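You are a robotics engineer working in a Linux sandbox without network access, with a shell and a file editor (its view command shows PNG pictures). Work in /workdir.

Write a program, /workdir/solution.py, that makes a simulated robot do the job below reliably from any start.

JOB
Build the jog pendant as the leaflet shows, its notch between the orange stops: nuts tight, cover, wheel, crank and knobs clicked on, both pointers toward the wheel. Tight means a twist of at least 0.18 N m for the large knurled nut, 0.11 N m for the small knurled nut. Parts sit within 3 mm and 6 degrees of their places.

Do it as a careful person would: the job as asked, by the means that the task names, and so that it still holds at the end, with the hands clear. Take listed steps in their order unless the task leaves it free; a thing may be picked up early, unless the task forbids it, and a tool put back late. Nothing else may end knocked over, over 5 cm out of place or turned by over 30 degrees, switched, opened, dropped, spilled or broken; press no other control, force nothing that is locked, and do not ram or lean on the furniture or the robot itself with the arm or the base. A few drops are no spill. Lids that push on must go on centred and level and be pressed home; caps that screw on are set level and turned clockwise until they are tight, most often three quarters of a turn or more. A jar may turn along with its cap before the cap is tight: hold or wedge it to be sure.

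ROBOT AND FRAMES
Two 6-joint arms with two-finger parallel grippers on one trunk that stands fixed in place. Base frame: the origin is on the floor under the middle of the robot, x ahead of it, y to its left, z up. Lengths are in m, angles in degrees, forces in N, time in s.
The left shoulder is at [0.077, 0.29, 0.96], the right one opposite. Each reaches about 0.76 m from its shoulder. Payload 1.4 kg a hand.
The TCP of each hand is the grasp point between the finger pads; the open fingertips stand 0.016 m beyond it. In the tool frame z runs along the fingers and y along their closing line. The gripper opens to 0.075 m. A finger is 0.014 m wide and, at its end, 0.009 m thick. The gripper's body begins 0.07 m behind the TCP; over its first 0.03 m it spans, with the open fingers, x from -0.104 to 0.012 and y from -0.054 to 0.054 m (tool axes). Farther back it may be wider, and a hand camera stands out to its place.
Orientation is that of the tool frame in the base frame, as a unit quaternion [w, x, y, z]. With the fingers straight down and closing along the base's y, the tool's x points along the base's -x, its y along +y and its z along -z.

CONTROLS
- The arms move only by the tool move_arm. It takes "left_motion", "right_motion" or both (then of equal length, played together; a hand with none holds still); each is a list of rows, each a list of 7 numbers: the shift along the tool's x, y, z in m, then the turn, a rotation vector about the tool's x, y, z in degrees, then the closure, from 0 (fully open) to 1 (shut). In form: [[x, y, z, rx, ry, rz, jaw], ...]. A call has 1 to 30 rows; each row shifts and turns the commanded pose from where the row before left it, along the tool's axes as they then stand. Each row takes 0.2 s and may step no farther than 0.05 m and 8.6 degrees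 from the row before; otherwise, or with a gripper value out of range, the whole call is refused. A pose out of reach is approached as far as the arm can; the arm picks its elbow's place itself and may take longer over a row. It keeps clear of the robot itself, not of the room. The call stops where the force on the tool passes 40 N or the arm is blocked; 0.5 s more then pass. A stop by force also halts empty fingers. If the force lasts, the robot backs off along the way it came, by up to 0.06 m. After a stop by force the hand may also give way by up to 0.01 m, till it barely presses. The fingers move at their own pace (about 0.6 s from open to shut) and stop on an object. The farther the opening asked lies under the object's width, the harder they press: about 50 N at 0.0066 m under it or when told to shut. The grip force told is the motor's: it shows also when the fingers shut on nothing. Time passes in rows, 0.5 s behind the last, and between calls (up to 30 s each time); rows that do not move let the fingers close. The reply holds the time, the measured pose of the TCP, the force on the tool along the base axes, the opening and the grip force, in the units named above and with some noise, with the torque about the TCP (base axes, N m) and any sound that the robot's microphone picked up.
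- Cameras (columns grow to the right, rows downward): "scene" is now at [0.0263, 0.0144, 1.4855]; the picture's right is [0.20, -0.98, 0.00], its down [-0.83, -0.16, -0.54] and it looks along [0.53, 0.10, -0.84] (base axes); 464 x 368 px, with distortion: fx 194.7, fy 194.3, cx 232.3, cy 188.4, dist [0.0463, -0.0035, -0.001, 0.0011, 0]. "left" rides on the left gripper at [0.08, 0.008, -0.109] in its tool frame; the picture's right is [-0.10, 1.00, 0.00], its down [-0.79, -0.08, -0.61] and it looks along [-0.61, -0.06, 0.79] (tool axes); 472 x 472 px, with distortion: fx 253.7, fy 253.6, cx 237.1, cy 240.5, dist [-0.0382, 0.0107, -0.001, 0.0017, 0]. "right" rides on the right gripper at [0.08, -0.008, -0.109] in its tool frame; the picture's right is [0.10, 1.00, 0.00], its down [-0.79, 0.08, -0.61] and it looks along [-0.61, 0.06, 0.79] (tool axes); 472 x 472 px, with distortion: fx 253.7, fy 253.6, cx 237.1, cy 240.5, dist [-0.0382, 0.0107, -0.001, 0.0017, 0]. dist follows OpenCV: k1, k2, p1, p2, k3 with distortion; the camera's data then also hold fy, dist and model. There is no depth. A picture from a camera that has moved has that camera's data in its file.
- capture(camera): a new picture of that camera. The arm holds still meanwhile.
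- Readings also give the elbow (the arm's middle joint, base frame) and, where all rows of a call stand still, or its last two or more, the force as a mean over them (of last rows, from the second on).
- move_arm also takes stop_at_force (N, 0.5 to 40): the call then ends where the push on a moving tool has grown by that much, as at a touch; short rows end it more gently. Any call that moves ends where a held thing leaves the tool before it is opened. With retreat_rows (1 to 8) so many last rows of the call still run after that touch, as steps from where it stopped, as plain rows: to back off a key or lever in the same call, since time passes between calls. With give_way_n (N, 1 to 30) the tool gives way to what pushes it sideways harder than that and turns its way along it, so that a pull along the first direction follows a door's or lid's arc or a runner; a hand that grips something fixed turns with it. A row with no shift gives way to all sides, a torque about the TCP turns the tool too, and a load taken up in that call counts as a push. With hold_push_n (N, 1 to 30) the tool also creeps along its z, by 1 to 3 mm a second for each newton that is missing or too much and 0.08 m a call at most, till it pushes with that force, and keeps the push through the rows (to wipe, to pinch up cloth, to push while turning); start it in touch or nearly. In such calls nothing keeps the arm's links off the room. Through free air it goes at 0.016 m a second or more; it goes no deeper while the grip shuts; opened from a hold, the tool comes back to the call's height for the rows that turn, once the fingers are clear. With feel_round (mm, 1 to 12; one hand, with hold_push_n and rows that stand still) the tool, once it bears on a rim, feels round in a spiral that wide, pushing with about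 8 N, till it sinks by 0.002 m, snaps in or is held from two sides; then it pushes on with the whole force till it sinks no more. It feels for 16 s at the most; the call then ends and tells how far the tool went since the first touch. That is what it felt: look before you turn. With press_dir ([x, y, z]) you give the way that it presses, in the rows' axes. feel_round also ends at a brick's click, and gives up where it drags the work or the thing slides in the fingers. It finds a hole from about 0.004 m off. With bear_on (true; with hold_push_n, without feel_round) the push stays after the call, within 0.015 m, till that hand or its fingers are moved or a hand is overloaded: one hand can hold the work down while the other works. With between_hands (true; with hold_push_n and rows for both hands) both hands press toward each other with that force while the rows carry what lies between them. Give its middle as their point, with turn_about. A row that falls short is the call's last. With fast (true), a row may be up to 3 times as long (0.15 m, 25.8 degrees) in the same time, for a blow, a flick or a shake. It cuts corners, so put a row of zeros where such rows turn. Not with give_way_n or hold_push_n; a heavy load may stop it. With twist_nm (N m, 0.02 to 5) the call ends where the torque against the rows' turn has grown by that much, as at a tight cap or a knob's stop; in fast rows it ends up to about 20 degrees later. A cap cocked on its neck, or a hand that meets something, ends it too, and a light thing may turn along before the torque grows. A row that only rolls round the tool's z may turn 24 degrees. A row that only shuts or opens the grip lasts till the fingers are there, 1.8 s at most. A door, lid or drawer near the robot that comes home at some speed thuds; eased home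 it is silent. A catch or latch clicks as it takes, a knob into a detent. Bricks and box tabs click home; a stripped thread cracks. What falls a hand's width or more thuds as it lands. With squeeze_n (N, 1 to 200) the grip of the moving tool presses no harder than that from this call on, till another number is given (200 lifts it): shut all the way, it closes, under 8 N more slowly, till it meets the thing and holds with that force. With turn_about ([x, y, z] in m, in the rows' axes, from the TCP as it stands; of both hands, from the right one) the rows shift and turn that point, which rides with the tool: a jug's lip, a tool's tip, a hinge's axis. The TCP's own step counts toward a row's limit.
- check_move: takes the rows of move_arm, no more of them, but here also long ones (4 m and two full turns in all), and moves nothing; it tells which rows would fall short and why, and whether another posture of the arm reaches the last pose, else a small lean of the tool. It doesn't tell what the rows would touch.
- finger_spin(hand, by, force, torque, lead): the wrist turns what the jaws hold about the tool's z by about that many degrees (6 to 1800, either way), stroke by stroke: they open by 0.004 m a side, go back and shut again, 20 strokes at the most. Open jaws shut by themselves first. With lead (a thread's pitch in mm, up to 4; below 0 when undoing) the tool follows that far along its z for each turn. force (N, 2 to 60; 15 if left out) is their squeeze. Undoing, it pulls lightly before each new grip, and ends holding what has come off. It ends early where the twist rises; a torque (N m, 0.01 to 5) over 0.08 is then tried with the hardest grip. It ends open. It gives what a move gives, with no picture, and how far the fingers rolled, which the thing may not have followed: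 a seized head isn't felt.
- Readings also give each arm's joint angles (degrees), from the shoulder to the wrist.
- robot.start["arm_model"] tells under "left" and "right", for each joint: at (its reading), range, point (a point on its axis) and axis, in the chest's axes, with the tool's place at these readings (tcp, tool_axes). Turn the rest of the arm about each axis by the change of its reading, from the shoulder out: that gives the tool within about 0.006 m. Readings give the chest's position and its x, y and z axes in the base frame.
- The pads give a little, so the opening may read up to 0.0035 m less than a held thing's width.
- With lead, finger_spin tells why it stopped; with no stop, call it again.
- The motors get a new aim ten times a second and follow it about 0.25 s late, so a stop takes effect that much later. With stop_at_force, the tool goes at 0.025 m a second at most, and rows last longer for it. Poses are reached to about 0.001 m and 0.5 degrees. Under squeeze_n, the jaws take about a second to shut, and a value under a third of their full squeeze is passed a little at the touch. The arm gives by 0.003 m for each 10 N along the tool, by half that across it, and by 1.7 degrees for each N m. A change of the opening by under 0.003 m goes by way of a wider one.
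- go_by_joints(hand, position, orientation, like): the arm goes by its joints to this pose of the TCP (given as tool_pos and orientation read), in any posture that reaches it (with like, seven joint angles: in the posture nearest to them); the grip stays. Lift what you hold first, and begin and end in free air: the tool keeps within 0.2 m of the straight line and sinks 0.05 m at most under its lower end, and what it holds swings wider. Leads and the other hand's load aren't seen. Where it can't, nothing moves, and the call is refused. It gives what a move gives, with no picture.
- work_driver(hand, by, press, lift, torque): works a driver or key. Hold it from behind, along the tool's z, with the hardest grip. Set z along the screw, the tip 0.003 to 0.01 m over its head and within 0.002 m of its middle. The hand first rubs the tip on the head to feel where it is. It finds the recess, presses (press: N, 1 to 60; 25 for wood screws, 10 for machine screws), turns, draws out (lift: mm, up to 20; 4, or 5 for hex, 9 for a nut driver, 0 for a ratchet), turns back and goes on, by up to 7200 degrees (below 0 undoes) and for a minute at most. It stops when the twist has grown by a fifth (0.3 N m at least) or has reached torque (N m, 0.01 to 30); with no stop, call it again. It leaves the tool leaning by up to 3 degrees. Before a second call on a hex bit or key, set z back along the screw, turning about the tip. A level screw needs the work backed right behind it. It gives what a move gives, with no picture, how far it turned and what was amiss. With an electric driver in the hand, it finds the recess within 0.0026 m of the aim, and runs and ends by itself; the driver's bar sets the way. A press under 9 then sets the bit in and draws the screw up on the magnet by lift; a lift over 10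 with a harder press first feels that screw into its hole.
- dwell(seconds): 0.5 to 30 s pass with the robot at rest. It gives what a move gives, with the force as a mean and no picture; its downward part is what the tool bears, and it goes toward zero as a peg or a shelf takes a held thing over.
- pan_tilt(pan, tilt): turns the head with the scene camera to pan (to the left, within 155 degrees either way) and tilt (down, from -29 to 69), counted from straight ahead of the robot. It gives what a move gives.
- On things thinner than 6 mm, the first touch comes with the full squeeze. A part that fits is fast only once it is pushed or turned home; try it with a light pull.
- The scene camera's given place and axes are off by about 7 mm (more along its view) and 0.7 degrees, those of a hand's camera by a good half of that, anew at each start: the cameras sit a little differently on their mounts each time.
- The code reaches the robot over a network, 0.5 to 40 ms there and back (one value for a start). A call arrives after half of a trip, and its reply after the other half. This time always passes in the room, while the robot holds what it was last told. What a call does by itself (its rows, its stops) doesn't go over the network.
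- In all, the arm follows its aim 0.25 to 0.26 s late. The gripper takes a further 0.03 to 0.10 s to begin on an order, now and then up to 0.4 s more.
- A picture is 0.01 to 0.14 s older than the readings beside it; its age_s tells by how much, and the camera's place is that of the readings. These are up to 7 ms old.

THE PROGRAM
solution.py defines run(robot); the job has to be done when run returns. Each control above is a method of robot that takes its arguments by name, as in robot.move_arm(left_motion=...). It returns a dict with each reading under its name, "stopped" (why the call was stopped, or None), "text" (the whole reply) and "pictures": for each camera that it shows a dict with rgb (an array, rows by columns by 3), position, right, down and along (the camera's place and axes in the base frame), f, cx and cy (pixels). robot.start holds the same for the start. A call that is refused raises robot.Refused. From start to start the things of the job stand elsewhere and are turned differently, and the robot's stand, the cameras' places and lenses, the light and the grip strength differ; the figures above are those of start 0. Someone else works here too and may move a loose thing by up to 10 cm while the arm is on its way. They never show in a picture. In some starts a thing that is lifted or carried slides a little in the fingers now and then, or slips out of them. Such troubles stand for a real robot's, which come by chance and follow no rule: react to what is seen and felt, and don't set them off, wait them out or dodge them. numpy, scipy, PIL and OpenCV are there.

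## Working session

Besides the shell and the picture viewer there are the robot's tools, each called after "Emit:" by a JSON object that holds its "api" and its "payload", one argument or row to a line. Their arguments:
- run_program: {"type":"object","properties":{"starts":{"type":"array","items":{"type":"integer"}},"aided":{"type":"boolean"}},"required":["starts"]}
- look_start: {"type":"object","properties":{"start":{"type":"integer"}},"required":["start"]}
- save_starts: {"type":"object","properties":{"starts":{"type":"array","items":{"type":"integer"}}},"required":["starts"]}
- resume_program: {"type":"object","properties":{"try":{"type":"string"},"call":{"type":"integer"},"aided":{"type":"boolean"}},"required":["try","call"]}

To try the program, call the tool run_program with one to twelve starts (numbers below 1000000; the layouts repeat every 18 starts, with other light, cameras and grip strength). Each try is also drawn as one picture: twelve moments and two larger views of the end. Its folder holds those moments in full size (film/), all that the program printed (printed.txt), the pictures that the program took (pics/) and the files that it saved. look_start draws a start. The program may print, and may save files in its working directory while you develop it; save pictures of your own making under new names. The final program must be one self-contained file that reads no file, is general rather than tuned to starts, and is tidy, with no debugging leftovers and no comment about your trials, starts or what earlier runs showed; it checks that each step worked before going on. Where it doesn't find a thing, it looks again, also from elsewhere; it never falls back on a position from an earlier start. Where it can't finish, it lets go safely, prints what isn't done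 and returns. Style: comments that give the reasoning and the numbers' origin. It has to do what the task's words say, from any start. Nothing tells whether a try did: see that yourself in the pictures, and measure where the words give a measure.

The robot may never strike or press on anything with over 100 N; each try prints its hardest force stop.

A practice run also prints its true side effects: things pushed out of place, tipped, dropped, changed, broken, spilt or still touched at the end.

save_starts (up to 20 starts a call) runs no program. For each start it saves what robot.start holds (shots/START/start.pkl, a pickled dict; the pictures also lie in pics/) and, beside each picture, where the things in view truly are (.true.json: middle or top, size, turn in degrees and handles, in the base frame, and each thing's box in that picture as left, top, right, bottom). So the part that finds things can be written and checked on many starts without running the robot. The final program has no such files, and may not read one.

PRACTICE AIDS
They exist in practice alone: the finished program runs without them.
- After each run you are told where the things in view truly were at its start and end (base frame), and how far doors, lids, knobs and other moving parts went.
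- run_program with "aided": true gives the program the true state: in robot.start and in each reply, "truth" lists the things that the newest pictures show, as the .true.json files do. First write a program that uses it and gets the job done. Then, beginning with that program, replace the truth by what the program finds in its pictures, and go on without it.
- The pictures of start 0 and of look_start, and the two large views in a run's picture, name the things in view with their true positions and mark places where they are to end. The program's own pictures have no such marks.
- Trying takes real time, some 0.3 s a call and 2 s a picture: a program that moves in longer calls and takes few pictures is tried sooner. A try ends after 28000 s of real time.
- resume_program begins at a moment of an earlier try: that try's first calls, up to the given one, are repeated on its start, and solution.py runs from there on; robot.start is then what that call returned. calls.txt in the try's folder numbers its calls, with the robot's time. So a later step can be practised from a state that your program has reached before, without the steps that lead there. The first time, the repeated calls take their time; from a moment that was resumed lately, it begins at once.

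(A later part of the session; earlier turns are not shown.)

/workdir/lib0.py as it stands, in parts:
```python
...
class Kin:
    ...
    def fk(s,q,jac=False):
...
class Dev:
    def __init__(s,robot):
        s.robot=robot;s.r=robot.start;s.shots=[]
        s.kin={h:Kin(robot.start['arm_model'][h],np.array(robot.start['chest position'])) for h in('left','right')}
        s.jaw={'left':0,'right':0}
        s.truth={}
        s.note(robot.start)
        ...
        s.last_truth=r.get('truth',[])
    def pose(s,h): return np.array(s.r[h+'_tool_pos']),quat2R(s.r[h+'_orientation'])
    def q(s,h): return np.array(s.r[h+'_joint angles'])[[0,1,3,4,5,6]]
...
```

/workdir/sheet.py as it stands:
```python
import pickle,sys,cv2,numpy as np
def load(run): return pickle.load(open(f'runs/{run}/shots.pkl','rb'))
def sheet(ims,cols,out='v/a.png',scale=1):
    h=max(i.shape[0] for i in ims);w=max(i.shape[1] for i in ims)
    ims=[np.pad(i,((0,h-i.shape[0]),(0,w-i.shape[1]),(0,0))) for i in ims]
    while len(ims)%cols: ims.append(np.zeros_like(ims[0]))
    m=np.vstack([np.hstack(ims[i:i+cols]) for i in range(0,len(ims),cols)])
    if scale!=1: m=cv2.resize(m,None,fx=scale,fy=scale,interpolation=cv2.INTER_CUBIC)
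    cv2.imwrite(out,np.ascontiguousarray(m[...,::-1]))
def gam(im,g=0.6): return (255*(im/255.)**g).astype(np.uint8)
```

View /workdir/v/a.png

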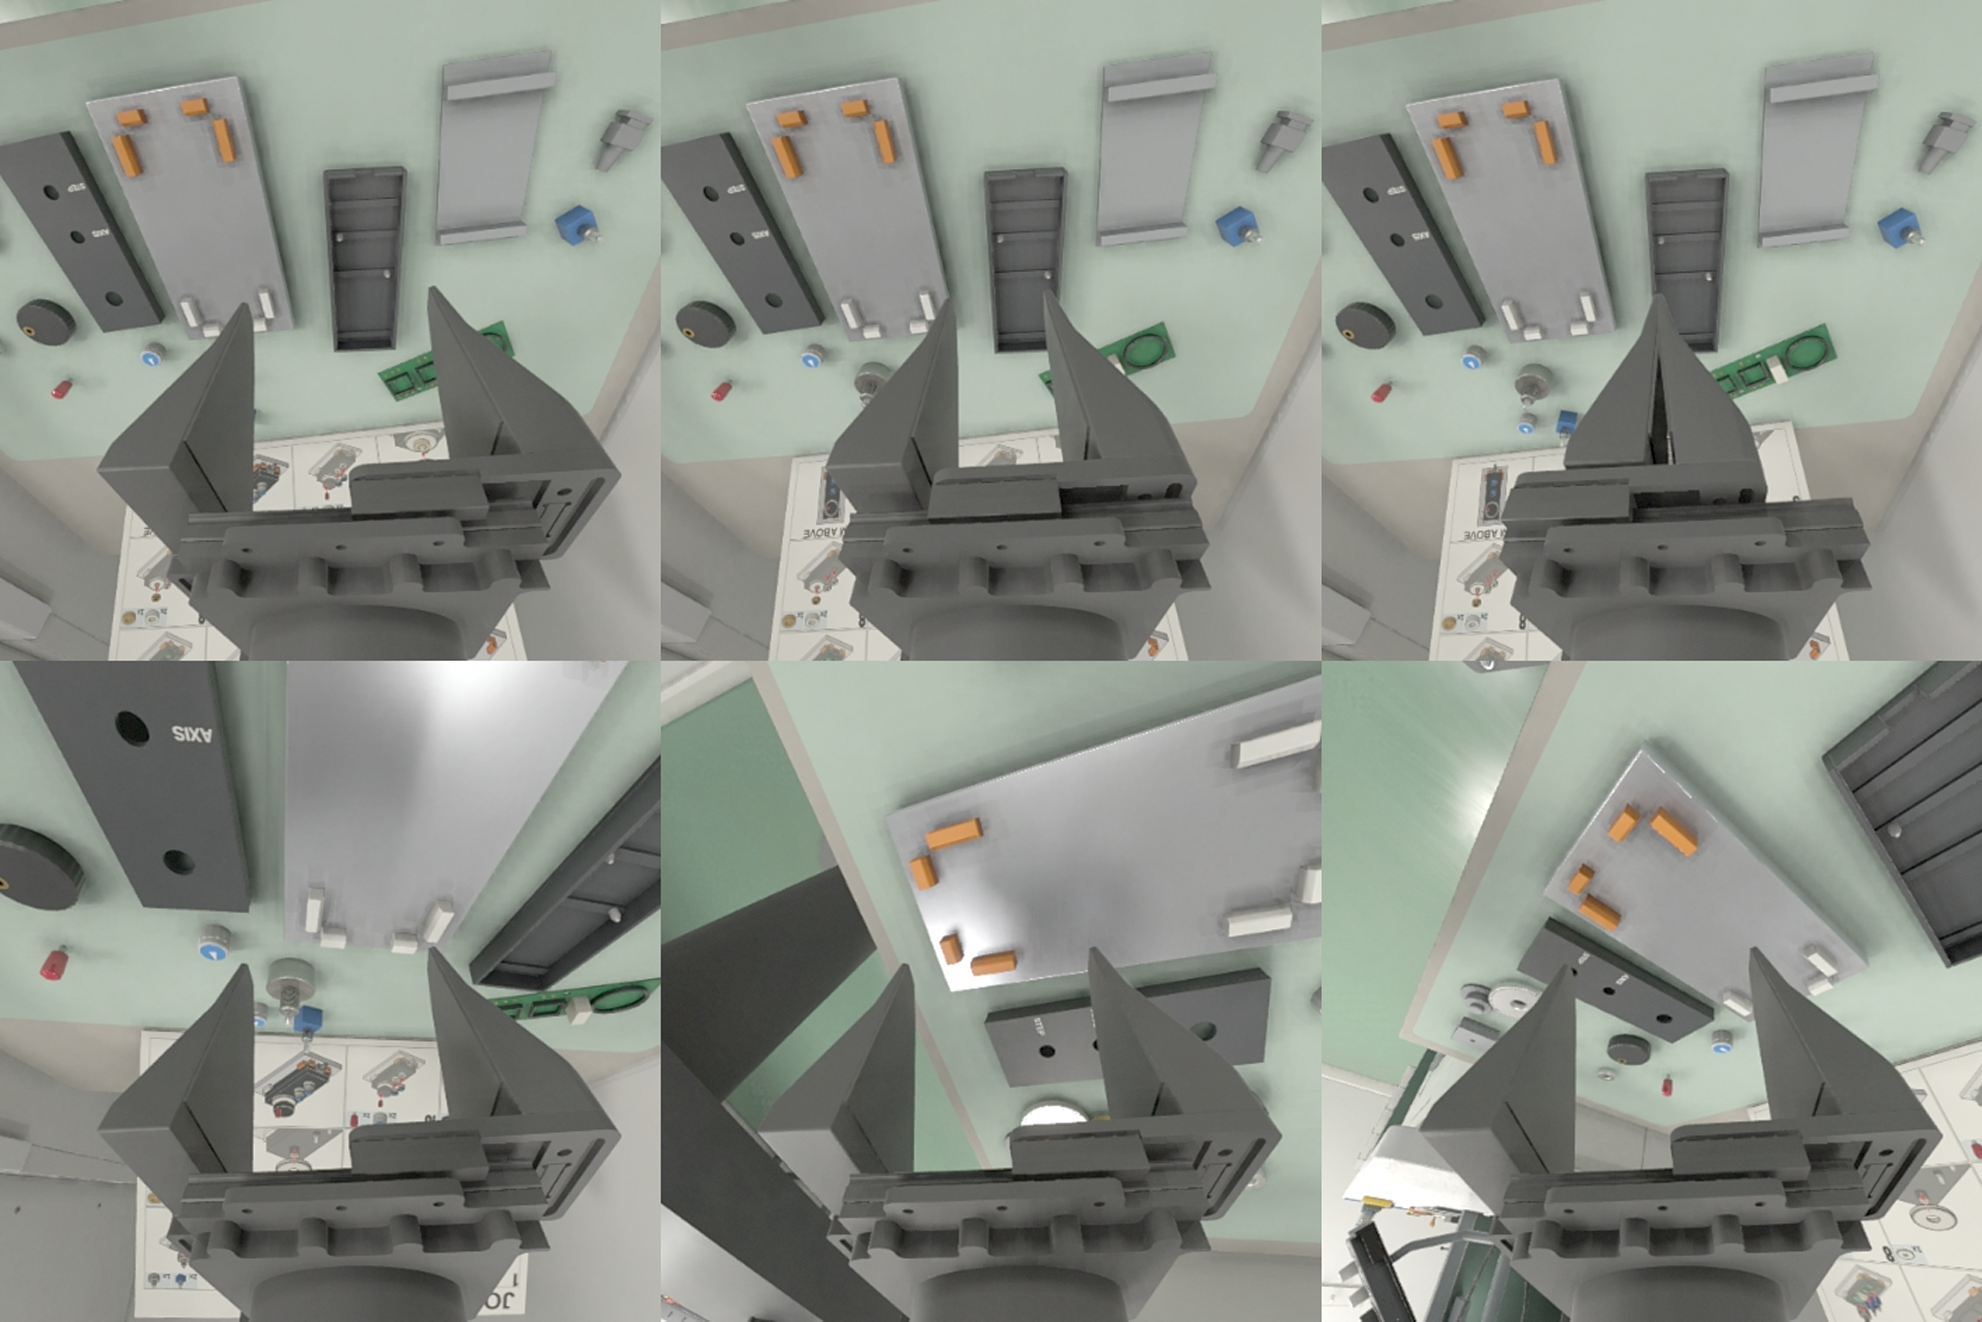

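```bash
mkdir -p /workdir/src; cd /workdir; cat > src/a_geom.py <<'EOF'
import itertools

import cv2
import numpy as np
from scipy.spatial import ConvexHull
from scipy.spatial.transform import Rotation

cv2.setNumThreads(1)

# ---------------------------------------------------------------------------
# Poses. Lengths are in mm and angles in degrees; a pose is a 4 x 4 matrix.
# ---------------------------------------------------------------------------

X, Y, Z = np.eye(3)


def vec(*values):
    return np.array(values, float)


def unit(v):
    return v / np.linalg.norm(v, axis=-1, keepdims=True)


def rot(rotvec):
    return cv2.Rodrigues(np.radians(np.asarray(rotvec, float)))[0]


def rotvec(R):
    return Rotation.from_matrix(R).as_rotvec(degrees=True)


def pose(p=(0, 0, 0), R=None, yaw=0.0):
    T = np.eye(4)
    T[:3, :3] = rot(Z * yaw) if R is None else R
    T[:3, 3] = p
    return T


def inv(T):
    return pose(-T[:3, :3].T @ T[:3, 3], T[:3, :3].T)


def apply(T, points):
    return np.asarray(points, float) @ T[:3, :3].T + T[:3, 3]


def nudged(T, d):
    """T shifted by d[:3] and turned about its own origin by d[3:]."""
    return pose(T[:3, 3] + d[:3], rot(d[3:]) @ T[:3, :3])


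def gap(A, B):
    """The nudge that takes B to A."""
    return np.r_[A[:3, 3] - B[:3, 3], rotvec(A[:3, :3] @ B[:3, :3].T)]


def shifted(T, d):
    return pose(T[:3, 3] + d, T[:3, :3])


def wrap(angle, period=360.0):
    return (angle + period / 2) % period - period / 2


def yaw_of(T):
    return np.degrees(np.arctan2(T[1, 0], T[0, 0]))


def angle_between(a, b):
    return np.degrees(np.arctan2(np.linalg.norm(np.cross(a, b)), np.dot(a, b)))


def tilt_of(T):
    return angle_between(T[:3, 2], Z)


def swing(a, b):
    """The shortest rotation that takes direction a to b."""
    axis = np.cross(a, b)
    return rot(axis / (np.linalg.norm(axis) + 1e-12) * angle_between(a, b))

EOF
cat > src/b_shape.py <<'EOF'

# ---------------------------------------------------------------------------
# Shapes: the edges a camera can see of a thing, and the solids that hide them.
# ---------------------------------------------------------------------------

class Shape:
    STEP = 2.0   # spacing of the points along an edge, 3 to 4 px at the fingertips

    def __init__(self):
        self.points, self.tangents = np.zeros((0, 3)), np.zeros((0, 3))
        self.rounds = []                 # cones, whose outline depends on the view
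        self.planes, self.firsts = np.zeros((0, 4)), []
        self.corners = np.zeros((0, 3))
        self.spots, self.colours = np.zeros((0, 3)), []

    def _add(self, points, tangents):
        self.points = np.vstack([self.points, points])
        self.tangents = np.vstack([self.tangents, tangents])

    def line(self, a, b):
        a, b = vec(*a), vec(*b)
        n = max(1, int(np.linalg.norm(b - a) / self.STEP - 0.37))
        along = np.linspace(0, 1, n + 2)[1:-1, None]
        self._add(a + along * (b - a), np.tile(unit(b - a), (n, 1)))

    def loop(self, corners):
        for a, b in zip(corners, list(corners[1:]) + [corners[0]]):
            self.line(a, b)

    def rect(self, x0, x1, y0, y1, z):
        self.loop([(x0, y0, z), (x1, y0, z), (x1, y1, z), (x0, y1, z)])

    @staticmethod
    def _around(axis, n):
        u = unit(np.cross(axis, Y))
        angles = np.linspace(0, 2 * np.pi, n, endpoint=False)[:, None]
        return np.cos(angles) * u + np.sin(angles) * np.cross(axis, u)

    def circle(self, centre, radius, axis=Z):
        out = self._around(axis, max(12, int(2 * np.pi * radius / self.STEP)))
        self._add(centre + radius * out, np.cross(axis, out))

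    def solid(self, corners):
        """A convex body that hides what lies behind it."""
        corners = np.asarray(corners, float)
        planes = ConvexHull(corners).equations
        planes = planes[np.unique(planes.round(5), axis=0, return_index=True)[1]]
        self.firsts.append(len(self.planes))
        self.planes = np.vstack([self.planes, planes])
        self.corners = np.vstack([self.corners, corners])

    def prism(self, near, far):
        self.solid(list(near) + list(far))
        self.loop(near)
        self.loop(far)
        for a, b in zip(near, far):
            self.line(a, b)

    def box(self, x0, x1, y0, y1, z0, z1, edges=True):
        low, high = ([(x0, y0, z), (x1, y0, z), (x1, y1, z), (x0, y1, z)] for z in (z0, z1))
        if edges:
            self.prism(low, high)
        else:
            self.solid(low + high)

    def cone(self, start, length, r0, r1=None, axis=Z, rims=(True, True)):
        start, r1 = vec(*start), r0 if r1 is None else r1
        ends = ((start, r0), (start + length * axis, r1))
        self.solid(np.vstack([c + r * self._around(axis, 16) for c, r in ends]))
        self.rounds.append((start, length, r0, r1, axis))
        for (centre, radius), wanted in zip(ends, rims):
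            if wanted:
                self.circle(centre, radius, axis)

    def paint(self, colour, points):
        """Spots on the surface that should show this colour."""
        self.spots = np.vstack([self.spots, points])
        self.colours += [colour] * len(points)

    def edges_from(self, eye):
        """Edge points and their directions, with the cones' outlines as seen from eye."""
        points, tangents = [self.points], [self.tangents]
        for start, length, r0, r1, axis in self.rounds:
            height = (eye - start) @ axis
            out = eye - start - height * axis
            cos = (r0 + (r1 - r0) * height / length) / (np.linalg.norm(out) + 1e-9)
            if abs(cos) < 0.95:
                n = max(2, int(length / self.STEP * 1.4))
                along = np.linspace(0, 1, n + 2)[1:-1, None]
                for side in (1, -1):
                    e = cos * unit(out) + side * np.sqrt(1 - cos ** 2) * np.cross(axis, unit(out))
                    a, b = start + r0 * e, start + length * axis + r1 * e
                    points.append(a + along * (b - a))
                    tangents.append(np.tile(unit(b - a), (n, 1)))
        return np.vstack(points), np.vstack(tangents)

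    def hides(self, points, eye, grow=-0.08):
        """Which points are hidden from eye (all in this shape's frame) by its solids."""
        if not self.firsts or not len(points):
            return np.zeros(len(points), bool)
        at_point = points @ self.planes[:, :3].T + self.planes[:, 3] - grow
        slope = self.planes[:, :3] @ eye + self.planes[:, 3] - grow - at_point
        crossing = -at_point / np.where(np.abs(slope) < 1e-9, 1e-9, slope)
        enter = np.maximum.reduceat(np.where(slope <= -1e-9, crossing, 0), self.firsts, axis=1)
        leave = np.minimum.reduceat(np.where(slope > -1e-9, crossing, 1), self.firsts, axis=1)
        return (np.maximum(enter, 0) < np.minimum(leave, 1)).any(axis=1)

EOF
cat > vis0.py <<'EOF'
# dev version of the view / edge matcher used for measuring
exec(open('/workdir/src/a_geom.py').read()); exec(open('/workdir/src/b_shape.py').read())
import pickle
def load(run): return pickle.load(open(f'/workdir/runs/{run}/shots.pkl','rb'))
def toolT(read,h):
    q=read[h+'_orientation']
    return pose(np.array(read[h+'_tool_pos'])*1000,Rotation.from_quat([*q[1:],q[0]]).as_matrix())
class View0:
    def __init__(s,pic):
        s.rgb=pic['rgb']; s.f=np.array([pic['f'],pic['fy']]); s.c=np.array([pic['cx'],pic['cy']]); s.dist=np.array(pic['dist'],float)
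        s.K=np.array([[s.f[0],0,s.c[0]],[0,s.f[1],s.c[1]],[0,0,1]])
        s.T=pose(np.array(pic['position'])*1000,Rotation.from_matrix(np.c_[pic['right'],pic['down'],pic['along']]).as_matrix())
        s.img=cv2.GaussianBlur(s.rgb.astype(np.float32),(0,0),0.6)
        s.free=np.ones(s.rgb.shape[:2],bool)
    def px(s,P):
        z=np.maximum(P[...,2],1); x=P[...,0]/z; y=P[...,1]/z
        r2=np.minimum(x*x+y*y,4); k1,k2,p1,p2,k3=s.dist
        g=1+r2*(k1+r2*(k2+r2*k3))
        return np.stack([x*g+2*p1*x*y+p2*(r2+2*x*x),y*g+p1*(r2+2*y*y)+2*p2*x*y],-1)*s.f+s.c
    def ray(s,uv):
        xy=cv2.undistortPoints(np.array(uv,float).reshape(-1,1,2),s.K,s.dist)[:,0]
        return np.c_[xy,np.ones(len(xy))]
    def inside(s,uv):
        h,w=s.free.shape
        ok=(uv[:,0]>3)&(uv[:,0]<w-4)&(uv[:,1]>3)&(uv[:,1]<h-4)
        i=np.clip(np.round(uv).astype(int),0,[w-1,h-1])
        return ok&s.free[i[:,1],i[:,0]]
    def edges(s,shape,Tco):
        eye=inv(Tco)[:3,3]
        P,D=shape.edges_from(eye)
        Pc=apply(Tco,P); uv=s.px(Pc); t=s.px(Pc+0.1*D@Tco[:3,:3].T)-uv
        ok=s.inside(uv)&(Pc[:,2]>20)&~shape.hides(P,eye)&(np.linalg.norm(t,axis=1)*Pc[:,2]/s.f[0]>0.02)
        t=unit(t+1e-12)
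        return P,ok,uv,np.c_[-t[:,1],t[:,0]]
    def profile(s,uv,n,reach):
        o=np.arange(-reach-1,reach+1.01,0.5); t=np.c_[n[:,1],-n[:,0]]
        v=0
        for k in(-1.2,0,1.2):
            m=((uv+k*t)[:,None]+o[None,:,None]*n[:,None]).astype(np.float32)
            v=v+cv2.remap(s.img,m[...,0],m[...,1],cv2.INTER_LINEAR,borderMode=cv2.BORDER_REPLICATE)/3
        g=np.linalg.norm(v[:,2:]-v[:,:-2],axis=2); lev=v[:,1:-1].mean(2)
        a,b,c=g[:,:-2],g[:,1:-1],g[:,2:]
        peak=(b>=a)&(b>c)
        at=o[2:-2]+0.25*(a-c)/np.minimum(a-2*b+c,-1e-6)*peak
        con=np.maximum(b-1.2,0)/(lev[:,1:-1]+25)
        return at,peak*con/(con+0.08)
def soft(at,st,moved,sig):
    r=at-moved[:,None]
    w=st*np.exp(-0.5*(r/sig)**2)
    tot=w.sum(1)
    return (w*r).sum(1)/(tot+1e-9),tot/(tot+0.25)
def fit_pose(v,shape,Tco,reach=8,prior=None,final=0.8):
    T0=Tco
    for rch in ([reach,reach/2,3] if reach>5 else [reach,3]):
        P,ok,uv,n=v.edges(shape,Tco); P,uv,n=P[ok],uv[ok],n[ok]
        if len(P)<8: return Tco,0,np.zeros((6,6))
        at,st=v.profile(uv,n,rch)
        for sig in np.geomspace(rch/2,max(final,rch/5),6):
            Pc=apply(Tco,P); u=v.px(Pc)
            r,w=soft(at,st,((u-uv)*n).sum(1),sig)
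            g=np.stack([((v.px(Pc+0.01*e)-u)*n).sum(1)/0.01 for e in np.eye(3)],1)
            J=np.c_[g,np.radians(np.cross(Pc-Tco[:3,3],g))]
            H=(J*w[:,None]).T@J
            L=np.diag(1/np.array(prior if prior is not None else [20,20,20,10,10,10.])**2)
            Tco=nudged(Tco,np.linalg.solve(H+L,J.T@(w*r)-L@gap(Tco,T0)))
    return Tco,w.mean(),H
def overlay(v,items,scale=3,crop=None,g=0.55):
    im=(255*(v.rgb/255.)**g).astype(np.uint8)
    im=cv2.resize(im,None,fx=scale,fy=scale,interpolation=cv2.INTER_CUBIC)
    U=[]
    for shape,T in items:
        P,ok,uv,n=v.edges(shape,T); U.append(uv[ok])
        for u in uv[ok]: cv2.circle(im,tuple(np.round(((u+0.5)*scale-0.5)*8).astype(int)),6,(255,0,255),-1,cv2.LINE_AA,3)
    if crop is not None and len(np.vstack(U)):
        U=np.vstack(U); a=np.maximum(U.min(0)-crop,0)*scale; b=(U.max(0)+crop)*scale
        im=im[int(a[1]):int(b[1]),int(a[0]):int(b[0])]
    return im[::-1,::-1]
def edge_maps(v,spread=2):
    gx=cv2.Sobel(v.img,cv2.CV_32F,1,0)/8; gy=cv2.Sobel(v.img,cv2.CV_32F,0,1)/8
    lev=v.img.mean(2)+25; out=[]
    mag=np.sqrt((gx*gx+gy*gy).sum(2))+1e-6
    con=np.maximum(mag-1.2,0)/lev; con=con/(con+0.08)*v.free
    for a in np.arange(8)*np.pi/8:
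        d=np.linalg.norm(gx*np.float32(np.cos(a))+gy*np.float32(np.sin(a)),axis=2)/mag
        m=(con*d**8).astype(np.float32)
        out.append(cv2.GaussianBlur(cv2.dilate(m,np.ones((spread+1,spread+1),np.uint8)),(0,0),spread/2))
    return np.array(out)
def coarse(v,shape,cands,reach,step=2,maps=None):
    maps=edge_maps(v) if maps is None else maps
    M=np.pad(maps,((0,0),(reach,reach),(reach,reach)))
    best=(-1,None)
    for T in cands:
        P,ok,uv,n=v.edges(shape,T)
        if ok.sum()<10: continue
        uv,n=uv[ok],n[ok]; k=max(1,len(uv)//200); uv,n=uv[::k],n[::k]
        b=np.round(np.arctan2(n[:,1],n[:,0])/(np.pi/8)).astype(int)%8; i=np.round(uv).astype(int)
        S=sum(M[bb,y:y+2*reach+1:step,x:x+2*reach+1:step] for bb,(x,y) in zip(b,i))/len(b)
        j=np.unravel_index(S.argmax(),S.shape)
        if S[j]>best[0]:
            c=uv.mean(0); a,bb=v.ray([c,c+np.array([j[1],j[0]])*step-reach])
            best=(S[j],pose(R=swing(a,bb))@T)
    return best
def bundle(make,par,free,obs,iters=5,reach=2.5,verbose=True):
    """obs: list of [view,Tco,prior_sd or None]"""
    par=dict(par); T0=[o[1] for o in obs]
    for it in range(iters):
        sh=make(par); shs=[make({**par,k:par[k]+1e-3}) for k in free]
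        A=np.eye(len(free))*1.0; b=np.zeros(len(free)); keep=[]; rs=[]
        for o,t0 in zip(obs,T0):
            v,T=o[0],o[1]
            P,ok,uv,n=v.edges(sh,T); eye=inv(T)[:3,3]
            uv,n=uv[ok],n[ok]; Pc=apply(T,P[ok])
            at,st=v.profile(uv,n,reach); r,w=soft(at,st,np.zeros(len(uv)),max(0.7,reach/2*0.8**it))
            g=np.stack([((v.px(Pc+0.01*e)-uv)*n).sum(1)/0.01 for e in np.eye(3)],1)
            J=np.c_[g,np.radians(np.cross(Pc-T[:3,3],g))]
            Jp=[]
            for s2 in shs:
                P2=s2.edges_from(eye)[0]
                Jp.append((((P2-P)[ok]@T[:3,:3].T)*g).sum(1)/1e-3 if len(P2)==len(P) else np.zeros(len(uv)))
            Jp=np.array(Jp).T.reshape(len(uv),-1)
            L=o[2] if len(o)>2 else np.eye(6)*1e-2
            H=(J*w[:,None]).T@J+L; C=(J*w[:,None]).T@Jp; gg=J.T@(w*r)-L@gap(T,t0)
            A+=(Jp*w[:,None]).T@Jp-C.T@np.linalg.solve(H,C); b+=Jp.T@(w*r)-C.T@np.linalg.solve(H,gg)
            keep.append((H,C,gg)); rs.append((np.sqrt((w*r*r).sum()/w.sum()),w.mean()))
        d=np.linalg.solve(A,b)*1.3
        for k,x in zip(free,d): par[k]+=x
        for o,(H,C,gg) in zip(obs,keep): o[1]=nudged(o[1],np.linalg.solve(H,gg-C@d))
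    if verbose: print('rms,w',np.mean(rs,0).round(2),' '.join(f'{k}={par[k]:.2f}({s:.2f})' for k,s in zip(free,0.5*np.sqrt(np.diag(np.linalg.inv(A))))))
    return par
from sheet import sheet
def gripper_free(v,opening=75):
    v.free[335:]=False
    for poly in ([(172,205),(60,335),(200,335),(190,205)],[(298,195),(305,335),(455,335),(415,275),(318,195)]):
        m=np.zeros(v.free.shape,np.uint8); cv2.fillPoly(m,[np.array(poly)],1); v.free&=cv2.dilate(m,np.ones((17,17),np.uint8))==0
EOF
cat > m_cradle.py <<'EOF'
from vis0 import *
par=dict(h=14,top=23,ex=78.5,ex1=86.5,ey0=14,ey1=28,sy=29.5,sy1=37.5,ox0=48,ox1=76,wx0=48,wx1=76,wy0=14,wy1=28,ch=3,cz=19,z0=0,L=95,W=50)
def make(p):
    s=Shape(); h,top=p['h'],p['top']
    s.box(-p['L'],p['L'],-p['W'],p['W'],p['z0'],h)
    for sx in(-1,1):
        for sy in(-1,1):
            sec=lambda a,b:[(a,h),(b,h),(b,top),(a+p['ch'],top),(a,p['cz'])]
            ys=(p['ey0'],p['ey1']) if sx<0 else (p['wy0'],p['wy1'])
            s.prism(*[[(sx*a,sy*y,z) for a,z in sec(p['ex'],p['ex1'])] for y in ys])
            xs=(p['ox0'],p['ox1']) if sx<0 else (p['wx0'],p['wx1'])
            s.prism(*[[(sx*x,sy*a,z) for a,z in sec(p['sy'],p['sy1'])] for x in xs])
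    return s
if __name__=='__main__':
    D=load('008_start0'); sh=make(par); ims=[]
    for i in (1,10,13,14):
        s=D['shots'][i]; v=View0(s['pic']); gripper_free(v)
        T=inv(v.T)@pose([450,80,740])
        sc,T=coarse(v,sh,[nudged(T,np.r_[0,0,0,unit(T[:3,3])*a]) for a in range(-6,7,2)],30)
        T,w,H=fit_pose(v,sh,T,8); print(sc,w,gap(pose([450,80,740])@inv(T),v.T).round(1))
        ims.append(overlay(v,[(sh,T)],3,crop=8))
    sheet(ims,2,scale=0.8)
EOF
python3 m_cradle.py
```

```text
0.55211294 0.5865639348429599 [ 1.2 -0.5  9.8  1.7  1.7 -1.3]
0.494284 0.6347163340140239 [ 8.   6.7  0.9  0.8  1.9 -1.5]
0.46230406 0.5652945769005207 [ 3.4 -7.9  8.2  6.8  1.8 -1.3]
0.59207493 0.638117674653323 [-0.9  5.8  2.8  0.4  0.6 -0.9]
```

View /workdir/v/a.png

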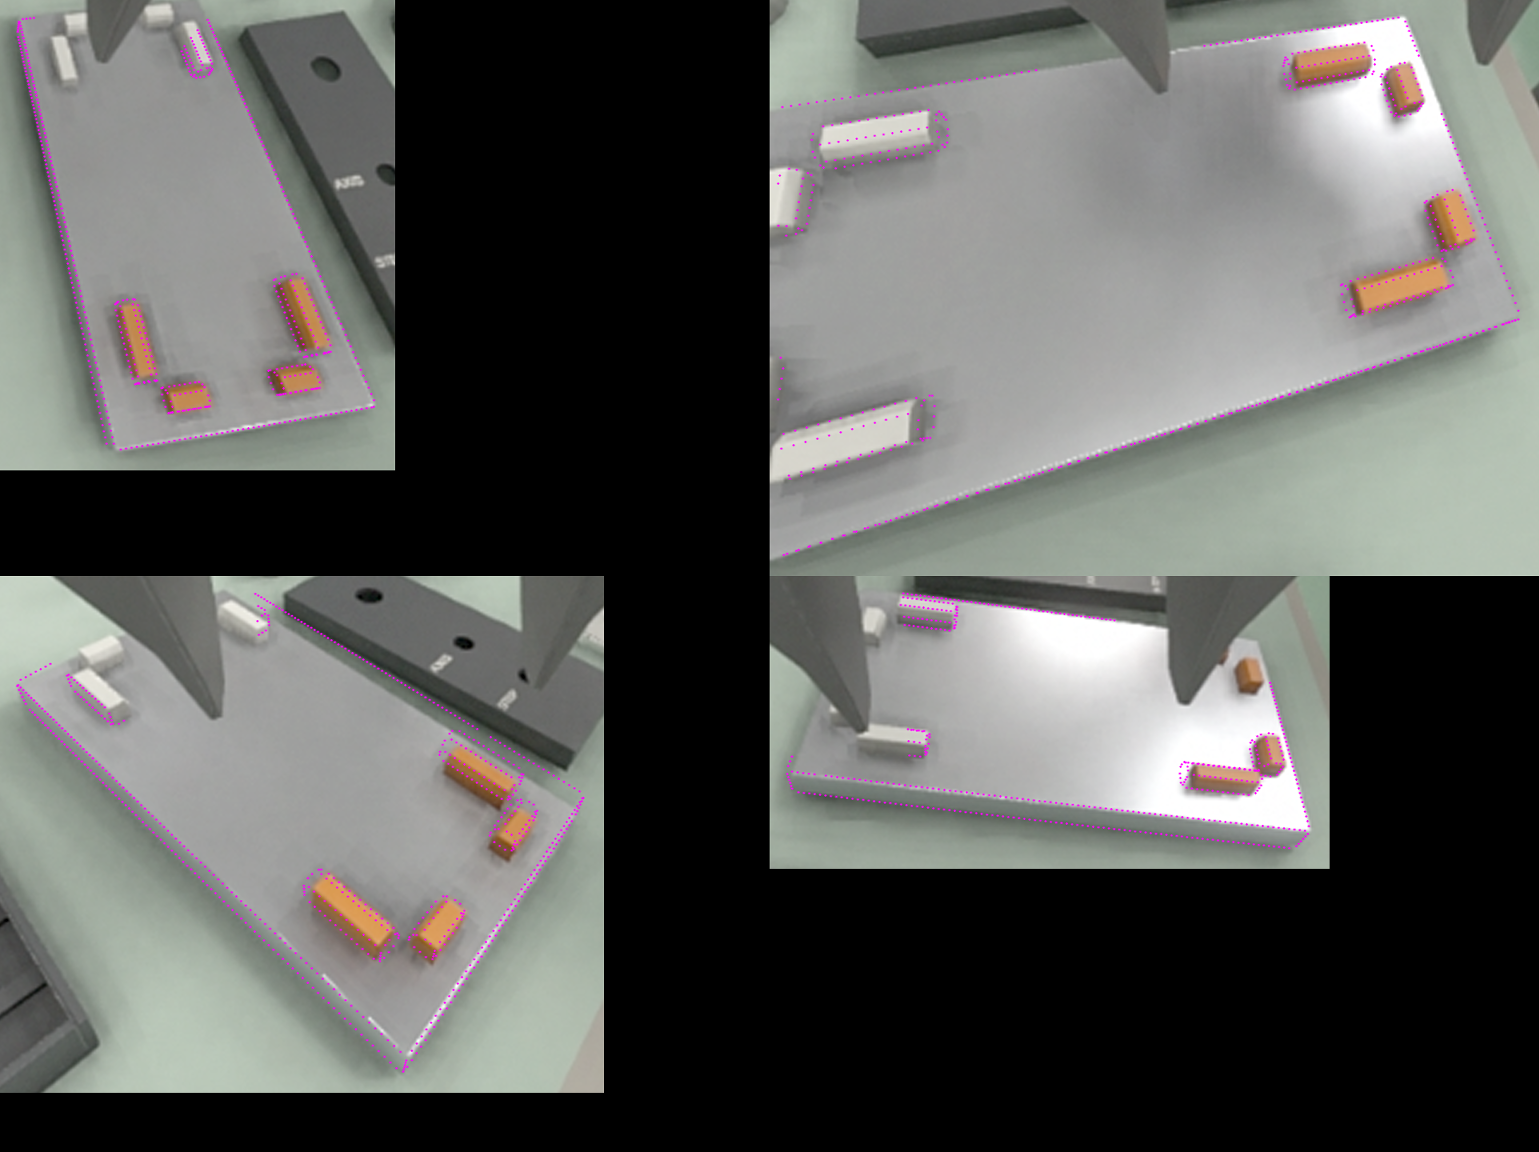

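```bash
cd /workdir; cat > m_cradle2.py <<'EOF'
from m_cradle import *
import time
par.update(ox0=50,ox1=74,wx0=50,wx1=74)
C={'008_start0':[450,80,740],'008_start5':[400,130,740],'008_start10':[450,180,740]}
obs=[];meta=[]
sh=make(par);t=time.time()
for run,c in C.items():
    D=load(run)
    for s in D['shots']:
        if s['tag']!='cal': continue
        v=View0(s['pic']); gripper_free(v)
        T=inv(v.T)@pose(c)
        sc,T=coarse(v,sh,[nudged(T,np.r_[unit(T[:3,3])*d,unit(T[:3,3])*a]) for a in range(-6,7,3) for d in(-8,0,8)],34)
        if T is None: continue
        T,w,H=fit_pose(v,sh,T,10)
        obs.append([v,T]);meta.append((run,s,w))
print(time.time()-t)
good=[o for o,m in zip(obs,meta) if m[2]>0.6 and m[0]!='008_start5']
print(len(good),len(obs))
free=[k for k in par if k not in('L','z0')]
par=bundle(make,par,free,good[:70],iters=8,reach=4)
par=bundle(make,par,free,good[:70],iters=6,reach=2)
sh=make(par); out=[]
for o,m in zip(obs,meta):
    T,w,H=fit_pose(o[0],sh,o[1],8); o[1]=T
    out.append(dict(run=m[0],hand=m[1]['hand'],read=m[1]['read'],Tcam=o[0].T,Tco=T,w=w,H=H))
pickle.dump((par,out),open('cradle_fit.pkl','wb'))
print(np.round([o['w'] for o in out],2))
sheet([overlay(o[0],[(sh,o[1])],4,crop=8) for o in (obs[3],obs[6])],1,scale=0.8)
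EOF
python3 m_cradle2.py
```

```text
80.06115436553955
90 216
rms,w [0.35 0.66] h=10.88(0.02) top=20.16(0.03) ex=78.93(0.01) ex1=86.79(0.01) ey0=14.19(0.02) ey1=28.12(0.02) sy=29.73(0.01) sy1=37.58(0.01) ox0=50.26(0.02) ox1=74.31(0.02) wx0=50.08(0.03) wx1=74.22(0.03) wy0=14.19(0.03) wy1=28.03(0.03) ch=1.69(0.01) cz=16.93(0.03) W=50.12(0.01)
rms,w [0.35 0.66] h=10.85(0.02) top=20.13(0.03) ex=78.92(0.01) ex1=86.77(0.01) ey0=14.18(0.02) ey1=28.12(0.02) sy=29.73(0.01) sy1=37.58(0.01) ox0=50.25(0.02) ox1=74.29(0.02) wx0=50.08(0.03) wx1=74.21(0.03) wy0=14.19(0.03) wy1=28.02(0.03) ch=1.69(0.01) cz=16.91(0.03) W=50.11(0.01)
[0.67 0.69 0.65 0.7  0.73 0.7  0.67 0.72 0.69 0.66 0.7  0.64 0.65 0.65
 0.67 0.67 0.68 0.68 0.65 0.67 0.65 0.69 0.7  0.71 0.68 0.68 0.68 0.69
 0.66 0.67 0.7  0.65 0.64 0.7  0.73 0.66 0.69 0.67 0.65 0.7  0.64 0.66
 0.46 0.63 0.65 0.63 0.65 0.63 0.67 0.66 0.65 0.67 0.65 0.65 0.66 0.63
 0.69 0.69 0.66 0.68 0.67 0.67 0.67 0.66 0.63 0.67 0.63 0.66 0.67 0.69
 0.67 0.67 0.66 0.64 0.69 0.66 0.66 0.69 0.67 0.68 0.66 0.64 0.62 0.61
 0.61 0.71 0.66 0.67 0.71 0.64 0.66 0.7  0.7  0.67 0.65 0.69 0.71 0.65
 0.71 0.69 0.66 0.7  0.7  0.65 0.69 0.67 0.7  0.67 0.64 0.67 0.62 0.67
 0.61 0.65 0.65 0.65 0.67 0.67 0.65 0.66 0.65 0.67 0.66 0.65 0.65 0.64
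 0.64 0.66 0.66 0.66 0.67 0.69 0.66 0.69 0.62 0.67 0.65 0.69 0.62 0.6
 0.65 0.66 0.63 0.64 0.58 0.52 0.57 0.58 0.63 0.63 0.6  0.51 0.54 0.61
 0.61 0.58 0.59 0.59 0.62 0.62 0.6  0.68 0.6  0.67 0.6  0.62 0.58 0.57
 0.65 0.59 0.67 0.61 0.63 0.27 0.61 0.62 0.63 0.56 0.55 0.65 0.65 0.69
 0.71 0.65 0.7  0.61 0.64 0.71 0.68 0.69 0.65 0.68 0.68 0.69 0.72 0.7
 0.69 0.7  0.65 0.69 0.69 0.68 0.69 0.65 0.7  0.69 0.7  0.66 0.7  0.63
 0.66 0.71 0.7  0.66 0.64 0.69]
```

```bash
cd /workdir; cat > m_cradle3.py <<'EOF'
from m_cradle import *
from scipy.optimize import least_squares
import lib0
par,out=pickle.load(open('cradle_fit.pkl','rb'))
C={'008_start0':[450,80,743],'008_start5':[400,130,743],'008_start10':[450,180,743]}
np.set_printoptions(precision=2,suppress=True,linewidth=170)
for run,c in C.items():
    D=load(run)
    for h in('left','right'):
        kin=lib0.Kin(D['arm_model'][h],np.array(D['chest']))
        O=[o for o in out if o['run']==run and o['hand']==h and o['w']>0.55]
        Q=[np.array(o['read'][h+'_joint angles'])[[0,1,3,4,5,6]] for o in O]
        Tt=[toolT(o['read'],h) for o in O]
        Js=[]
        for q in Q:
            p,R,J=kin.fk(q,True); J=J.copy(); J[:3]*=1000*np.pi/180; Js.append(J)
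        fkerr=np.array([gap(pose(kin.fk(q)[0]*1000,kin.fk(q)[1]),T) for q,T in zip(Q,Tt)])
        mounts=[inv(T)@o['Tcam'] for T,o in zip(Tt,O)]
        M0=mounts[0]
        def tool(i,dq):
            p,R=kin.fk(Q[i]+dq); p0,R0=kin.fk(Q[i])
            return pose(Tt[i][:3,3]+(p-p0)*1000,R@R0.T@Tt[i][:3,:3])
        def res(x,mode):
            r=[]
            for i,o in enumerate(O):
                dq=x[:6].copy()
                if mode>=1: dq+=x[18:24]*Js[i][2]/5
                cam=tool(i,dq)@nudged(M0,x[6:12])
                tru=nudged(pose(c),x[12:18])@inv(o['Tco'])
                r.append(gap(tru@inv(M0),cam@inv(M0))*[1,1,1,3,3,3])
            return np.r_[np.ravel(r),x[:6]/3,x[6:9]/3,x[9:12]/0.3,x[12:15]/3,x[15:18]/0.2,x[18:]/3]
        print(run,h,len(O),'fk-read',fkerr.mean(0),fkerr.std(0))
        r=res(np.zeros(24),0)[:6*len(O)].reshape(-1,6)/[1,1,1,3,3,3]; print('   raw',r.mean(0),r.std(0))
        for mode in(0,1):
            x=least_squares(res,np.zeros(24),args=(mode,),loss='soft_l1').x
            r=res(x,mode)[:6*len(O)].reshape(-1,6)/[1,1,1,3,3,3]
            print('   mode',mode,'mad',1.48*np.median(np.abs(r),0),'dq',x[:6],'cam',x[6:12],'cr',x[12:18],x[18:] if mode else '')
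EOF
python3 m_cradle3.py
```

```text
008_start0 left 36 fk-read [-0.56  0.43 -0.52 -0.01  0.    0.  ] [0.55 0.53 0.62 0.07 0.07 0.07]
   raw [-0.26  5.09  1.49  1.69  1.92 -1.43] [1.99 2.1  1.83 0.49 0.34 0.16]
   mode 0 mad [1.01 0.9  0.9  0.32 0.31 0.22] dq [-0.03  0.58  0.29  1.55  0.19 -1.43] cam [ 0.92 -1.47 -7.99 -0.01  0.11  0.04] cr [-8.74 -0.19  0.8  -0.18  0.08  0.05] 
   mode 1 mad [0.98 0.99 0.86 0.33 0.3  0.21] dq [-0.02  0.24  0.51  1.74  0.2  -1.41] cam [ 1.28 -1.45 -6.31  0.01  0.13  0.04] cr [-9.05 -0.13  0.27 -0.17  0.08  0.05] [ 0.   -0.15  0.35 -1.16 -0.82 -0.13]
008_start0 right 35 fk-read [-0.64  0.34 -0.69 -0.    0.02  0.01] [0.56 0.58 0.59 0.08 0.08 0.08]
   raw [-2.17 -1.97 -5.68  0.69  1.74  2.89] [2.35 2.4  2.17 1.06 0.67 0.36]
   mode 0 mad [0.67 1.61 0.92 0.26 0.2  0.19] dq [-1.31  0.21  0.73  0.05 -3.21 -3.51] cam [ 1.15  5.31 -0.73 -0.05 -0.04 -0.08] cr [-1.86 -0.53  1.38  0.28  0.35 -0.03] 
   mode 1 mad [0.69 1.61 1.06 0.21 0.16 0.19] dq [-1.25 -1.03  1.59  0.17 -3.17 -3.47] cam [ 1.39  5.36  0.27 -0.04 -0.01 -0.08] cr [-3.22 -1.33  1.68  0.16  0.41 -0.03] [-0.   -0.53  0.6  -0.47 -1.22  0.59]
008_start5 left 36 fk-read [ 0.04  0.45 -1.09  0.01  0.   -0.01] [0.83 0.53 0.66 0.07 0.08 0.08]
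   raw [ 1.63  1.92 -1.03 -2.34 -0.06  7.07] [4.12 2.65 1.93 1.03 0.91 0.43]
   mode 0 mad [1.45 1.23 0.77 0.48 0.42 0.26] dq [-0.58 -0.06  0.92 -1.62 -1.77  6.78] cam [-2.46 -0.18 -0.39 -0.25  0.09 -0.02] cr [ 1.74 -6.39 -1.42 -0.05 -0.06  0.05] 
   mode 1 mad [1.48 1.19 0.96 0.44 0.45 0.25] dq [-0.63 -1.86  2.09 -1.37 -1.75  6.75] cam [-2.09 -0.15  0.9  -0.27  0.19 -0.02] cr [-0.31 -5.23 -0.27 -0.03 -0.03  0.07] [-0.   -0.85  0.91 -1.13 -1.73  0.09]
008_start5 right 36 fk-read [-0.32  0.55 -1.01  0.02 -0.01  0.  ] [0.55 0.56 0.68 0.08 0.07 0.07]
   raw [ 0.47  3.41 -3.42 -0.7  -1.7  -0.54] [1.3  1.7  1.33 0.75 0.29 0.29]
   mode 0 mad [0.87 0.78 1.58 0.23 0.32 0.17] dq [ 0.64  0.29  0.25 -1.22  1.76  0.63] cam [-1.87 -1.16  1.35  0.13  0.21  0.03] cr [ 2.56  0.23 -0.73  0.07  0.16  0.06] 
   mode 1 mad [0.83 0.89 1.07 0.24 0.28 0.19] dq [ 0.66 -0.67 -1.29 -1.04  1.84  0.61] cam [-2.21 -1.13  0.45  0.14  0.25  0.03] cr [ 2.33 -0.36  0.25  0.01  0.11  0.08] [-0.   -0.43 -1.92  2.95  0.41  0.08]
008_start10 left 31 fk-read [ 0.8   0.33  0.81  0.02 -0.   -0.01] [0.58 0.43 0.74 0.08 0.08 0.07]
   raw [-1.04 -8.91  4.32 -1.09 -4.95 -6.09] [2.52 4.1  3.19 0.96 1.06 0.24]
   mode 0 mad [0.55 1.18 0.84 0.34 0.26 0.18] dq [ 0.55 -0.16 -0.11 -4.7  -0.47 -5.65] cam [-2.31  0.14 -1.28  0.09 -0.1   0.02] cr [20.41 -0.16 -0.09 -0.03  0.07 -0.02] 
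   mode 1 mad [0.54 1.2  0.76 0.34 0.27 0.19] dq [ 0.58 -1.05  0.27 -4.68 -0.46 -5.63] cam [-2.41  0.15 -1.65  0.1  -0.1   0.02] cr [19.43 -0.02  0.79 -0.02  0.1  -0.02] [ 0.   -0.53  0.21  0.11  0.06  0.28]
008_start10 right 36 fk-read [ 0.78  0.23  0.81 -0.01  0.02  0.  ] [0.75 0.47 0.52 0.08 0.08 0.09]
   raw [-1.63 -0.5   2.3  -0.78 -1.46 -0.93] [5.47 2.59 2.31 0.49 1.75 1.51]
   mode 0 mad [1.38 0.88 0.97 0.2  0.16 0.21] dq [ 0.05 -0.33  0.51 -0.68  0.92  0.3 ] cam [-1.39 -0.98 -3.08  0.05  0.51  0.03] cr [2.65 0.36 0.63 0.23 0.42 0.1 ] 
   mode 1 mad [1.45 0.82 1.16 0.22 0.21 0.24] dq [ 0.09 -0.84 -0.01 -0.62  1.05  0.3 ] cam [-1.14 -1.01 -1.53  0.02  0.52  0.03] cr [2.65 0.11 0.44 0.17 0.37 0.12] [-0.   -0.17 -0.58 -0.39 -1.06  0.21]
```

```bash
cd /workdir; cat > m_cradle4.py <<'EOF'
from m_cradle import *
from scipy.optimize import least_squares
import lib0
par,out=pickle.load(open('cradle_fit.pkl','rb'))
C={'008_start0':[450,80,743],'008_start5':[400,130,743],'008_start10':[450,180,743]}
np.set_printoptions(precision=2,suppress=True,linewidth=190)
for run,c in C.items():
    D=load(run)
    for h in('left','right'):
        kin=lib0.Kin(D['arm_model'][h],np.array(D['chest']))
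        O=[o for o in out if o['run']==run and o['hand']==h]
        Q=[np.array(o['read'][h+'_joint angles'])[[0,1,3,4,5,6]] for o in O]
        dQ=np.diff(Q,axis=0,prepend=[Q[0]])
        ok=np.array([o['w']>0.58 for o in O])
        Tt=[toolT(o['read'],h) for o in O]
        Js=[]
        for q in Q:
            p,R,J=kin.fk(q,True); J=J.copy(); J[:3]*=1000*np.pi/180; Js.append(J)
        M0=inv(Tt[0])@O[0]['Tcam']
        def res(x,mode):
            r=[]
            for i,o in enumerate(O):
                dq=x[:6].copy()
                if 'g' in mode: dq+=x[18:24]*Js[i][2]/5
                if 'b' in mode: dq+=x[24:30]*np.tanh(dQ[i]/1.0)
                if 's' in mode: dq+=x[30:36]*(Q[i]-np.mean(Q,0))/50
                p,R=kin.fk(Q[i]+dq); T=pose(p*1000,R)
                if 'p' in mode:
                    T=shifted(T,Tt[i][:3,3]-kin.fk(Q[i])[0]*1000)
                cam=T@nudged(M0,x[6:12])
                tru=nudged(pose(c),x[12:18])@inv(o['Tco'])
                r.append(gap(tru@inv(M0),cam@inv(M0))*[1,1,1,4,4,4]*ok[i])
            return np.r_[np.ravel(r),x[:6]/3,x[6:9]/3,x[9:12]/0.3,x[12:15]/20,x[15:18]/0.2,x[18:]/2]
        print(run,h)
        for mode in('p','','b','bg','bgs'):
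            x=least_squares(res,np.zeros(36),args=(mode,),loss='soft_l1').x
            r=(res(x,mode)[:6*len(O)].reshape(-1,6)/[1,1,1,4,4,4])[ok]
            print('  %4s'%mode,1.48*np.median(np.abs(r),0),*(['dq',x[:6],'cr',x[12:15],'b',x[24:30]] if mode=='b' else ['g',x[18:24],'s',x[30:]] if mode=='bgs' else []))
EOF
python3 m_cradle4.py
```

```text
008_start0 left
     p [1.02 0.92 0.88 0.29 0.28 0.2 ]
       [0.87 0.65 0.54 0.29 0.28 0.2 ]
     b [0.63 0.83 0.58 0.25 0.32 0.12] dq [ 0.18  0.62  0.03  1.76  0.17 -1.29] cr [-9.68 -1.25 -0.12] b [-0.1  -0.03  0.   -0.08  0.03  0.01]
    bg [0.63 0.83 0.62 0.31 0.27 0.13]
   bgs [0.66 0.75 0.64 0.26 0.25 0.14] g [-0.    0.05 -0.03 -1.58 -2.6  -0.81] s [0.4  0.27 0.26 0.65 1.37 0.03]
008_start0 right
     p [0.68 1.59 0.99 0.21 0.21 0.18]
       [1.05 1.   0.92 0.2  0.21 0.2 ]
     b [0.87 0.95 0.75 0.21 0.2  0.19] dq [-1.31  0.38  0.3   0.1  -3.42 -3.49] cr [-1.56  1.78  0.95] b [-0.07 -0.02  0.02  0.02 -0.04 -0.04]
    bg [0.87 0.98 0.79 0.2  0.16 0.19]
   bgs [0.84 0.88 0.64 0.18 0.14 0.16] g [ 0.   -0.45  0.48 -0.98 -0.98  0.33] s [0.6  0.24 0.22 0.37 0.33 0.04]
008_start5 left
     p [1.35 1.23 0.75 0.49 0.41 0.23]
       [0.87 1.17 1.01 0.49 0.39 0.23]
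     b [1.06 1.07 0.83 0.53 0.36 0.12] dq [-0.68  0.17  0.34 -1.34 -1.74  6.64] cr [ 3.7  -5.65 -1.34] b [-0.13  0.06  0.07 -0.02 -0.04 -0.02]
    bg [1.05 1.17 0.83 0.46 0.37 0.12]
   bgs [1.18 1.1  0.79 0.44 0.38 0.13] g [ 0.   -0.05 -0.67 -0.45 -2.24  0.72] s [-0.16  0.61  0.27  0.19  0.34 -0.  ]
008_start5 right
     p [0.83 0.77 1.58 0.19 0.24 0.17]
       [1.03 0.79 1.4  0.19 0.24 0.16]
     b [0.68 0.69 1.21 0.19 0.24 0.2 ] dq [ 0.63  0.6  -0.1  -1.17  1.8   0.66] cr [ 2.86  1.12 -1.8 ] b [-0.07  0.01  0.07  0.05 -0.02 -0.03]
    bg [0.57 0.61 1.06 0.21 0.2  0.2 ]
   bgs [0.78 0.63 0.66 0.23 0.2  0.19] g [ 0.   -0.38 -0.63  0.64 -0.39  0.03] s [-0.23  0.69  0.85  1.01  0.57  0.02]
008_start10 left
     p [0.48 1.18 0.75 0.29 0.12 0.14]
       [0.71 1.07 0.76 0.29 0.13 0.13]
     b [0.54 0.86 0.49 0.24 0.14 0.12] dq [ 0.41  0.25 -0.48 -4.85 -0.69 -5.71] cr [23.13 -0.63 -0.43] b [-0.08 -0.06 -0.01 -0.03  0.03 -0.04]
    bg [0.55 0.83 0.65 0.24 0.11 0.11]
   bgs [0.51 0.82 0.65 0.23 0.15 0.09] g [-0.   -0.41 -0.14  0.04 -0.24  0.48] s [ 0.14 -0.11  0.1   0.6   0.71  0.03]
008_start10 right
     p [1.34 0.91 0.97 0.18 0.1  0.22]
       [0.95 0.86 0.88 0.18 0.11 0.21]
     b [0.91 0.72 0.7  0.15 0.14 0.15] dq [ 0.24 -0.53  0.41 -0.64  1.17  0.49] cr [3.3  1.56 5.36] b [-0.07  0.05  0.03 -0.01 -0.12 -0.13]
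    bg [0.89 0.69 0.87 0.15 0.19 0.16]
   bgs [0.95 0.74 0.79 0.17 0.17 0.16] g [ 0.   -0.09 -0.43  0.    0.08  0.38] s [-0.19  0.19  0.14 -0.19 -0.85 -0.  ]
```

```bash
cd /workdir
python3 - <<'EOF'
from vis0 import *
ims=[]
for run,h in (('008_start0','left'),('008_start5','right')):
    D=load(run)
    m=np.mean([s['pic']['rgb'] for s in D['shots'] if s['hand']==h and s['tag']=='cal'],0)
    m=(255*(m/255)**0.5).astype(np.uint8)
    m=cv2.resize(m[190:370,50:460],None,fx=4,fy=4,interpolation=cv2.INTER_CUBIC)
    for x in range(60,460,20): cv2.putText(m,str(x),((x-50)*4-10,12),0,0.4,(255,0,0)); cv2.line(m,((x-50)*4+2,14),((x-50)*4+2,22),(255,0,0))
    for y in range(200,370,20): cv2.putText(m,str(y),(0,(y-190)*4+6),0,0.4,(255,0,0)); cv2.line(m,(28,(y-190)*4+2),(36,(y-190)*4+2),(255,0,0))
    ims.append(m)
    v=View0([s for s in D['shots'] if s['hand']==h][0]['pic']); s=[s for s in D['shots'] if s['hand']==h][0]
    M=inv(toolT(s['read'],h))@v.T; print(M.round(4)); print(v.px(apply(inv(M),[[0,-37.5,16],[0,37.5,16],[0,0,0]])))
sheet(ims,1)
EOF
```

```text
[[-9.620000e-02 -7.872000e-01 -6.091000e-01  7.915100e+01]
 [ 9.954000e-01 -7.750000e-02 -5.710000e-02  6.451000e+00]
 [-2.200000e-03 -6.118000e-01  7.910000e-01 -1.084175e+02]
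 [ 0.000000e+00  0.000000e+00  0.000000e+00  1.000000e+00]]
[[175.39576737 222.85443059]
 [303.99404707 212.15687296]
 [238.90933261 233.86179306]]
[[ 9.530000e-02 -7.879000e-01 -6.084000e-01  7.881730e+01]
 [ 9.954000e-01  7.640000e-02  5.700000e-02 -7.921800e+00]
 [ 1.600000e-03 -6.111000e-01  7.915000e-01 -1.101039e+02]
 [ 0.000000e+00  0.000000e+00  0.000000e+00  1.000000e+00]]
[[173.52110789 210.68328196]
 [300.97573058 221.1222573 ]
 [238.12256216 231.9249082 ]]
```

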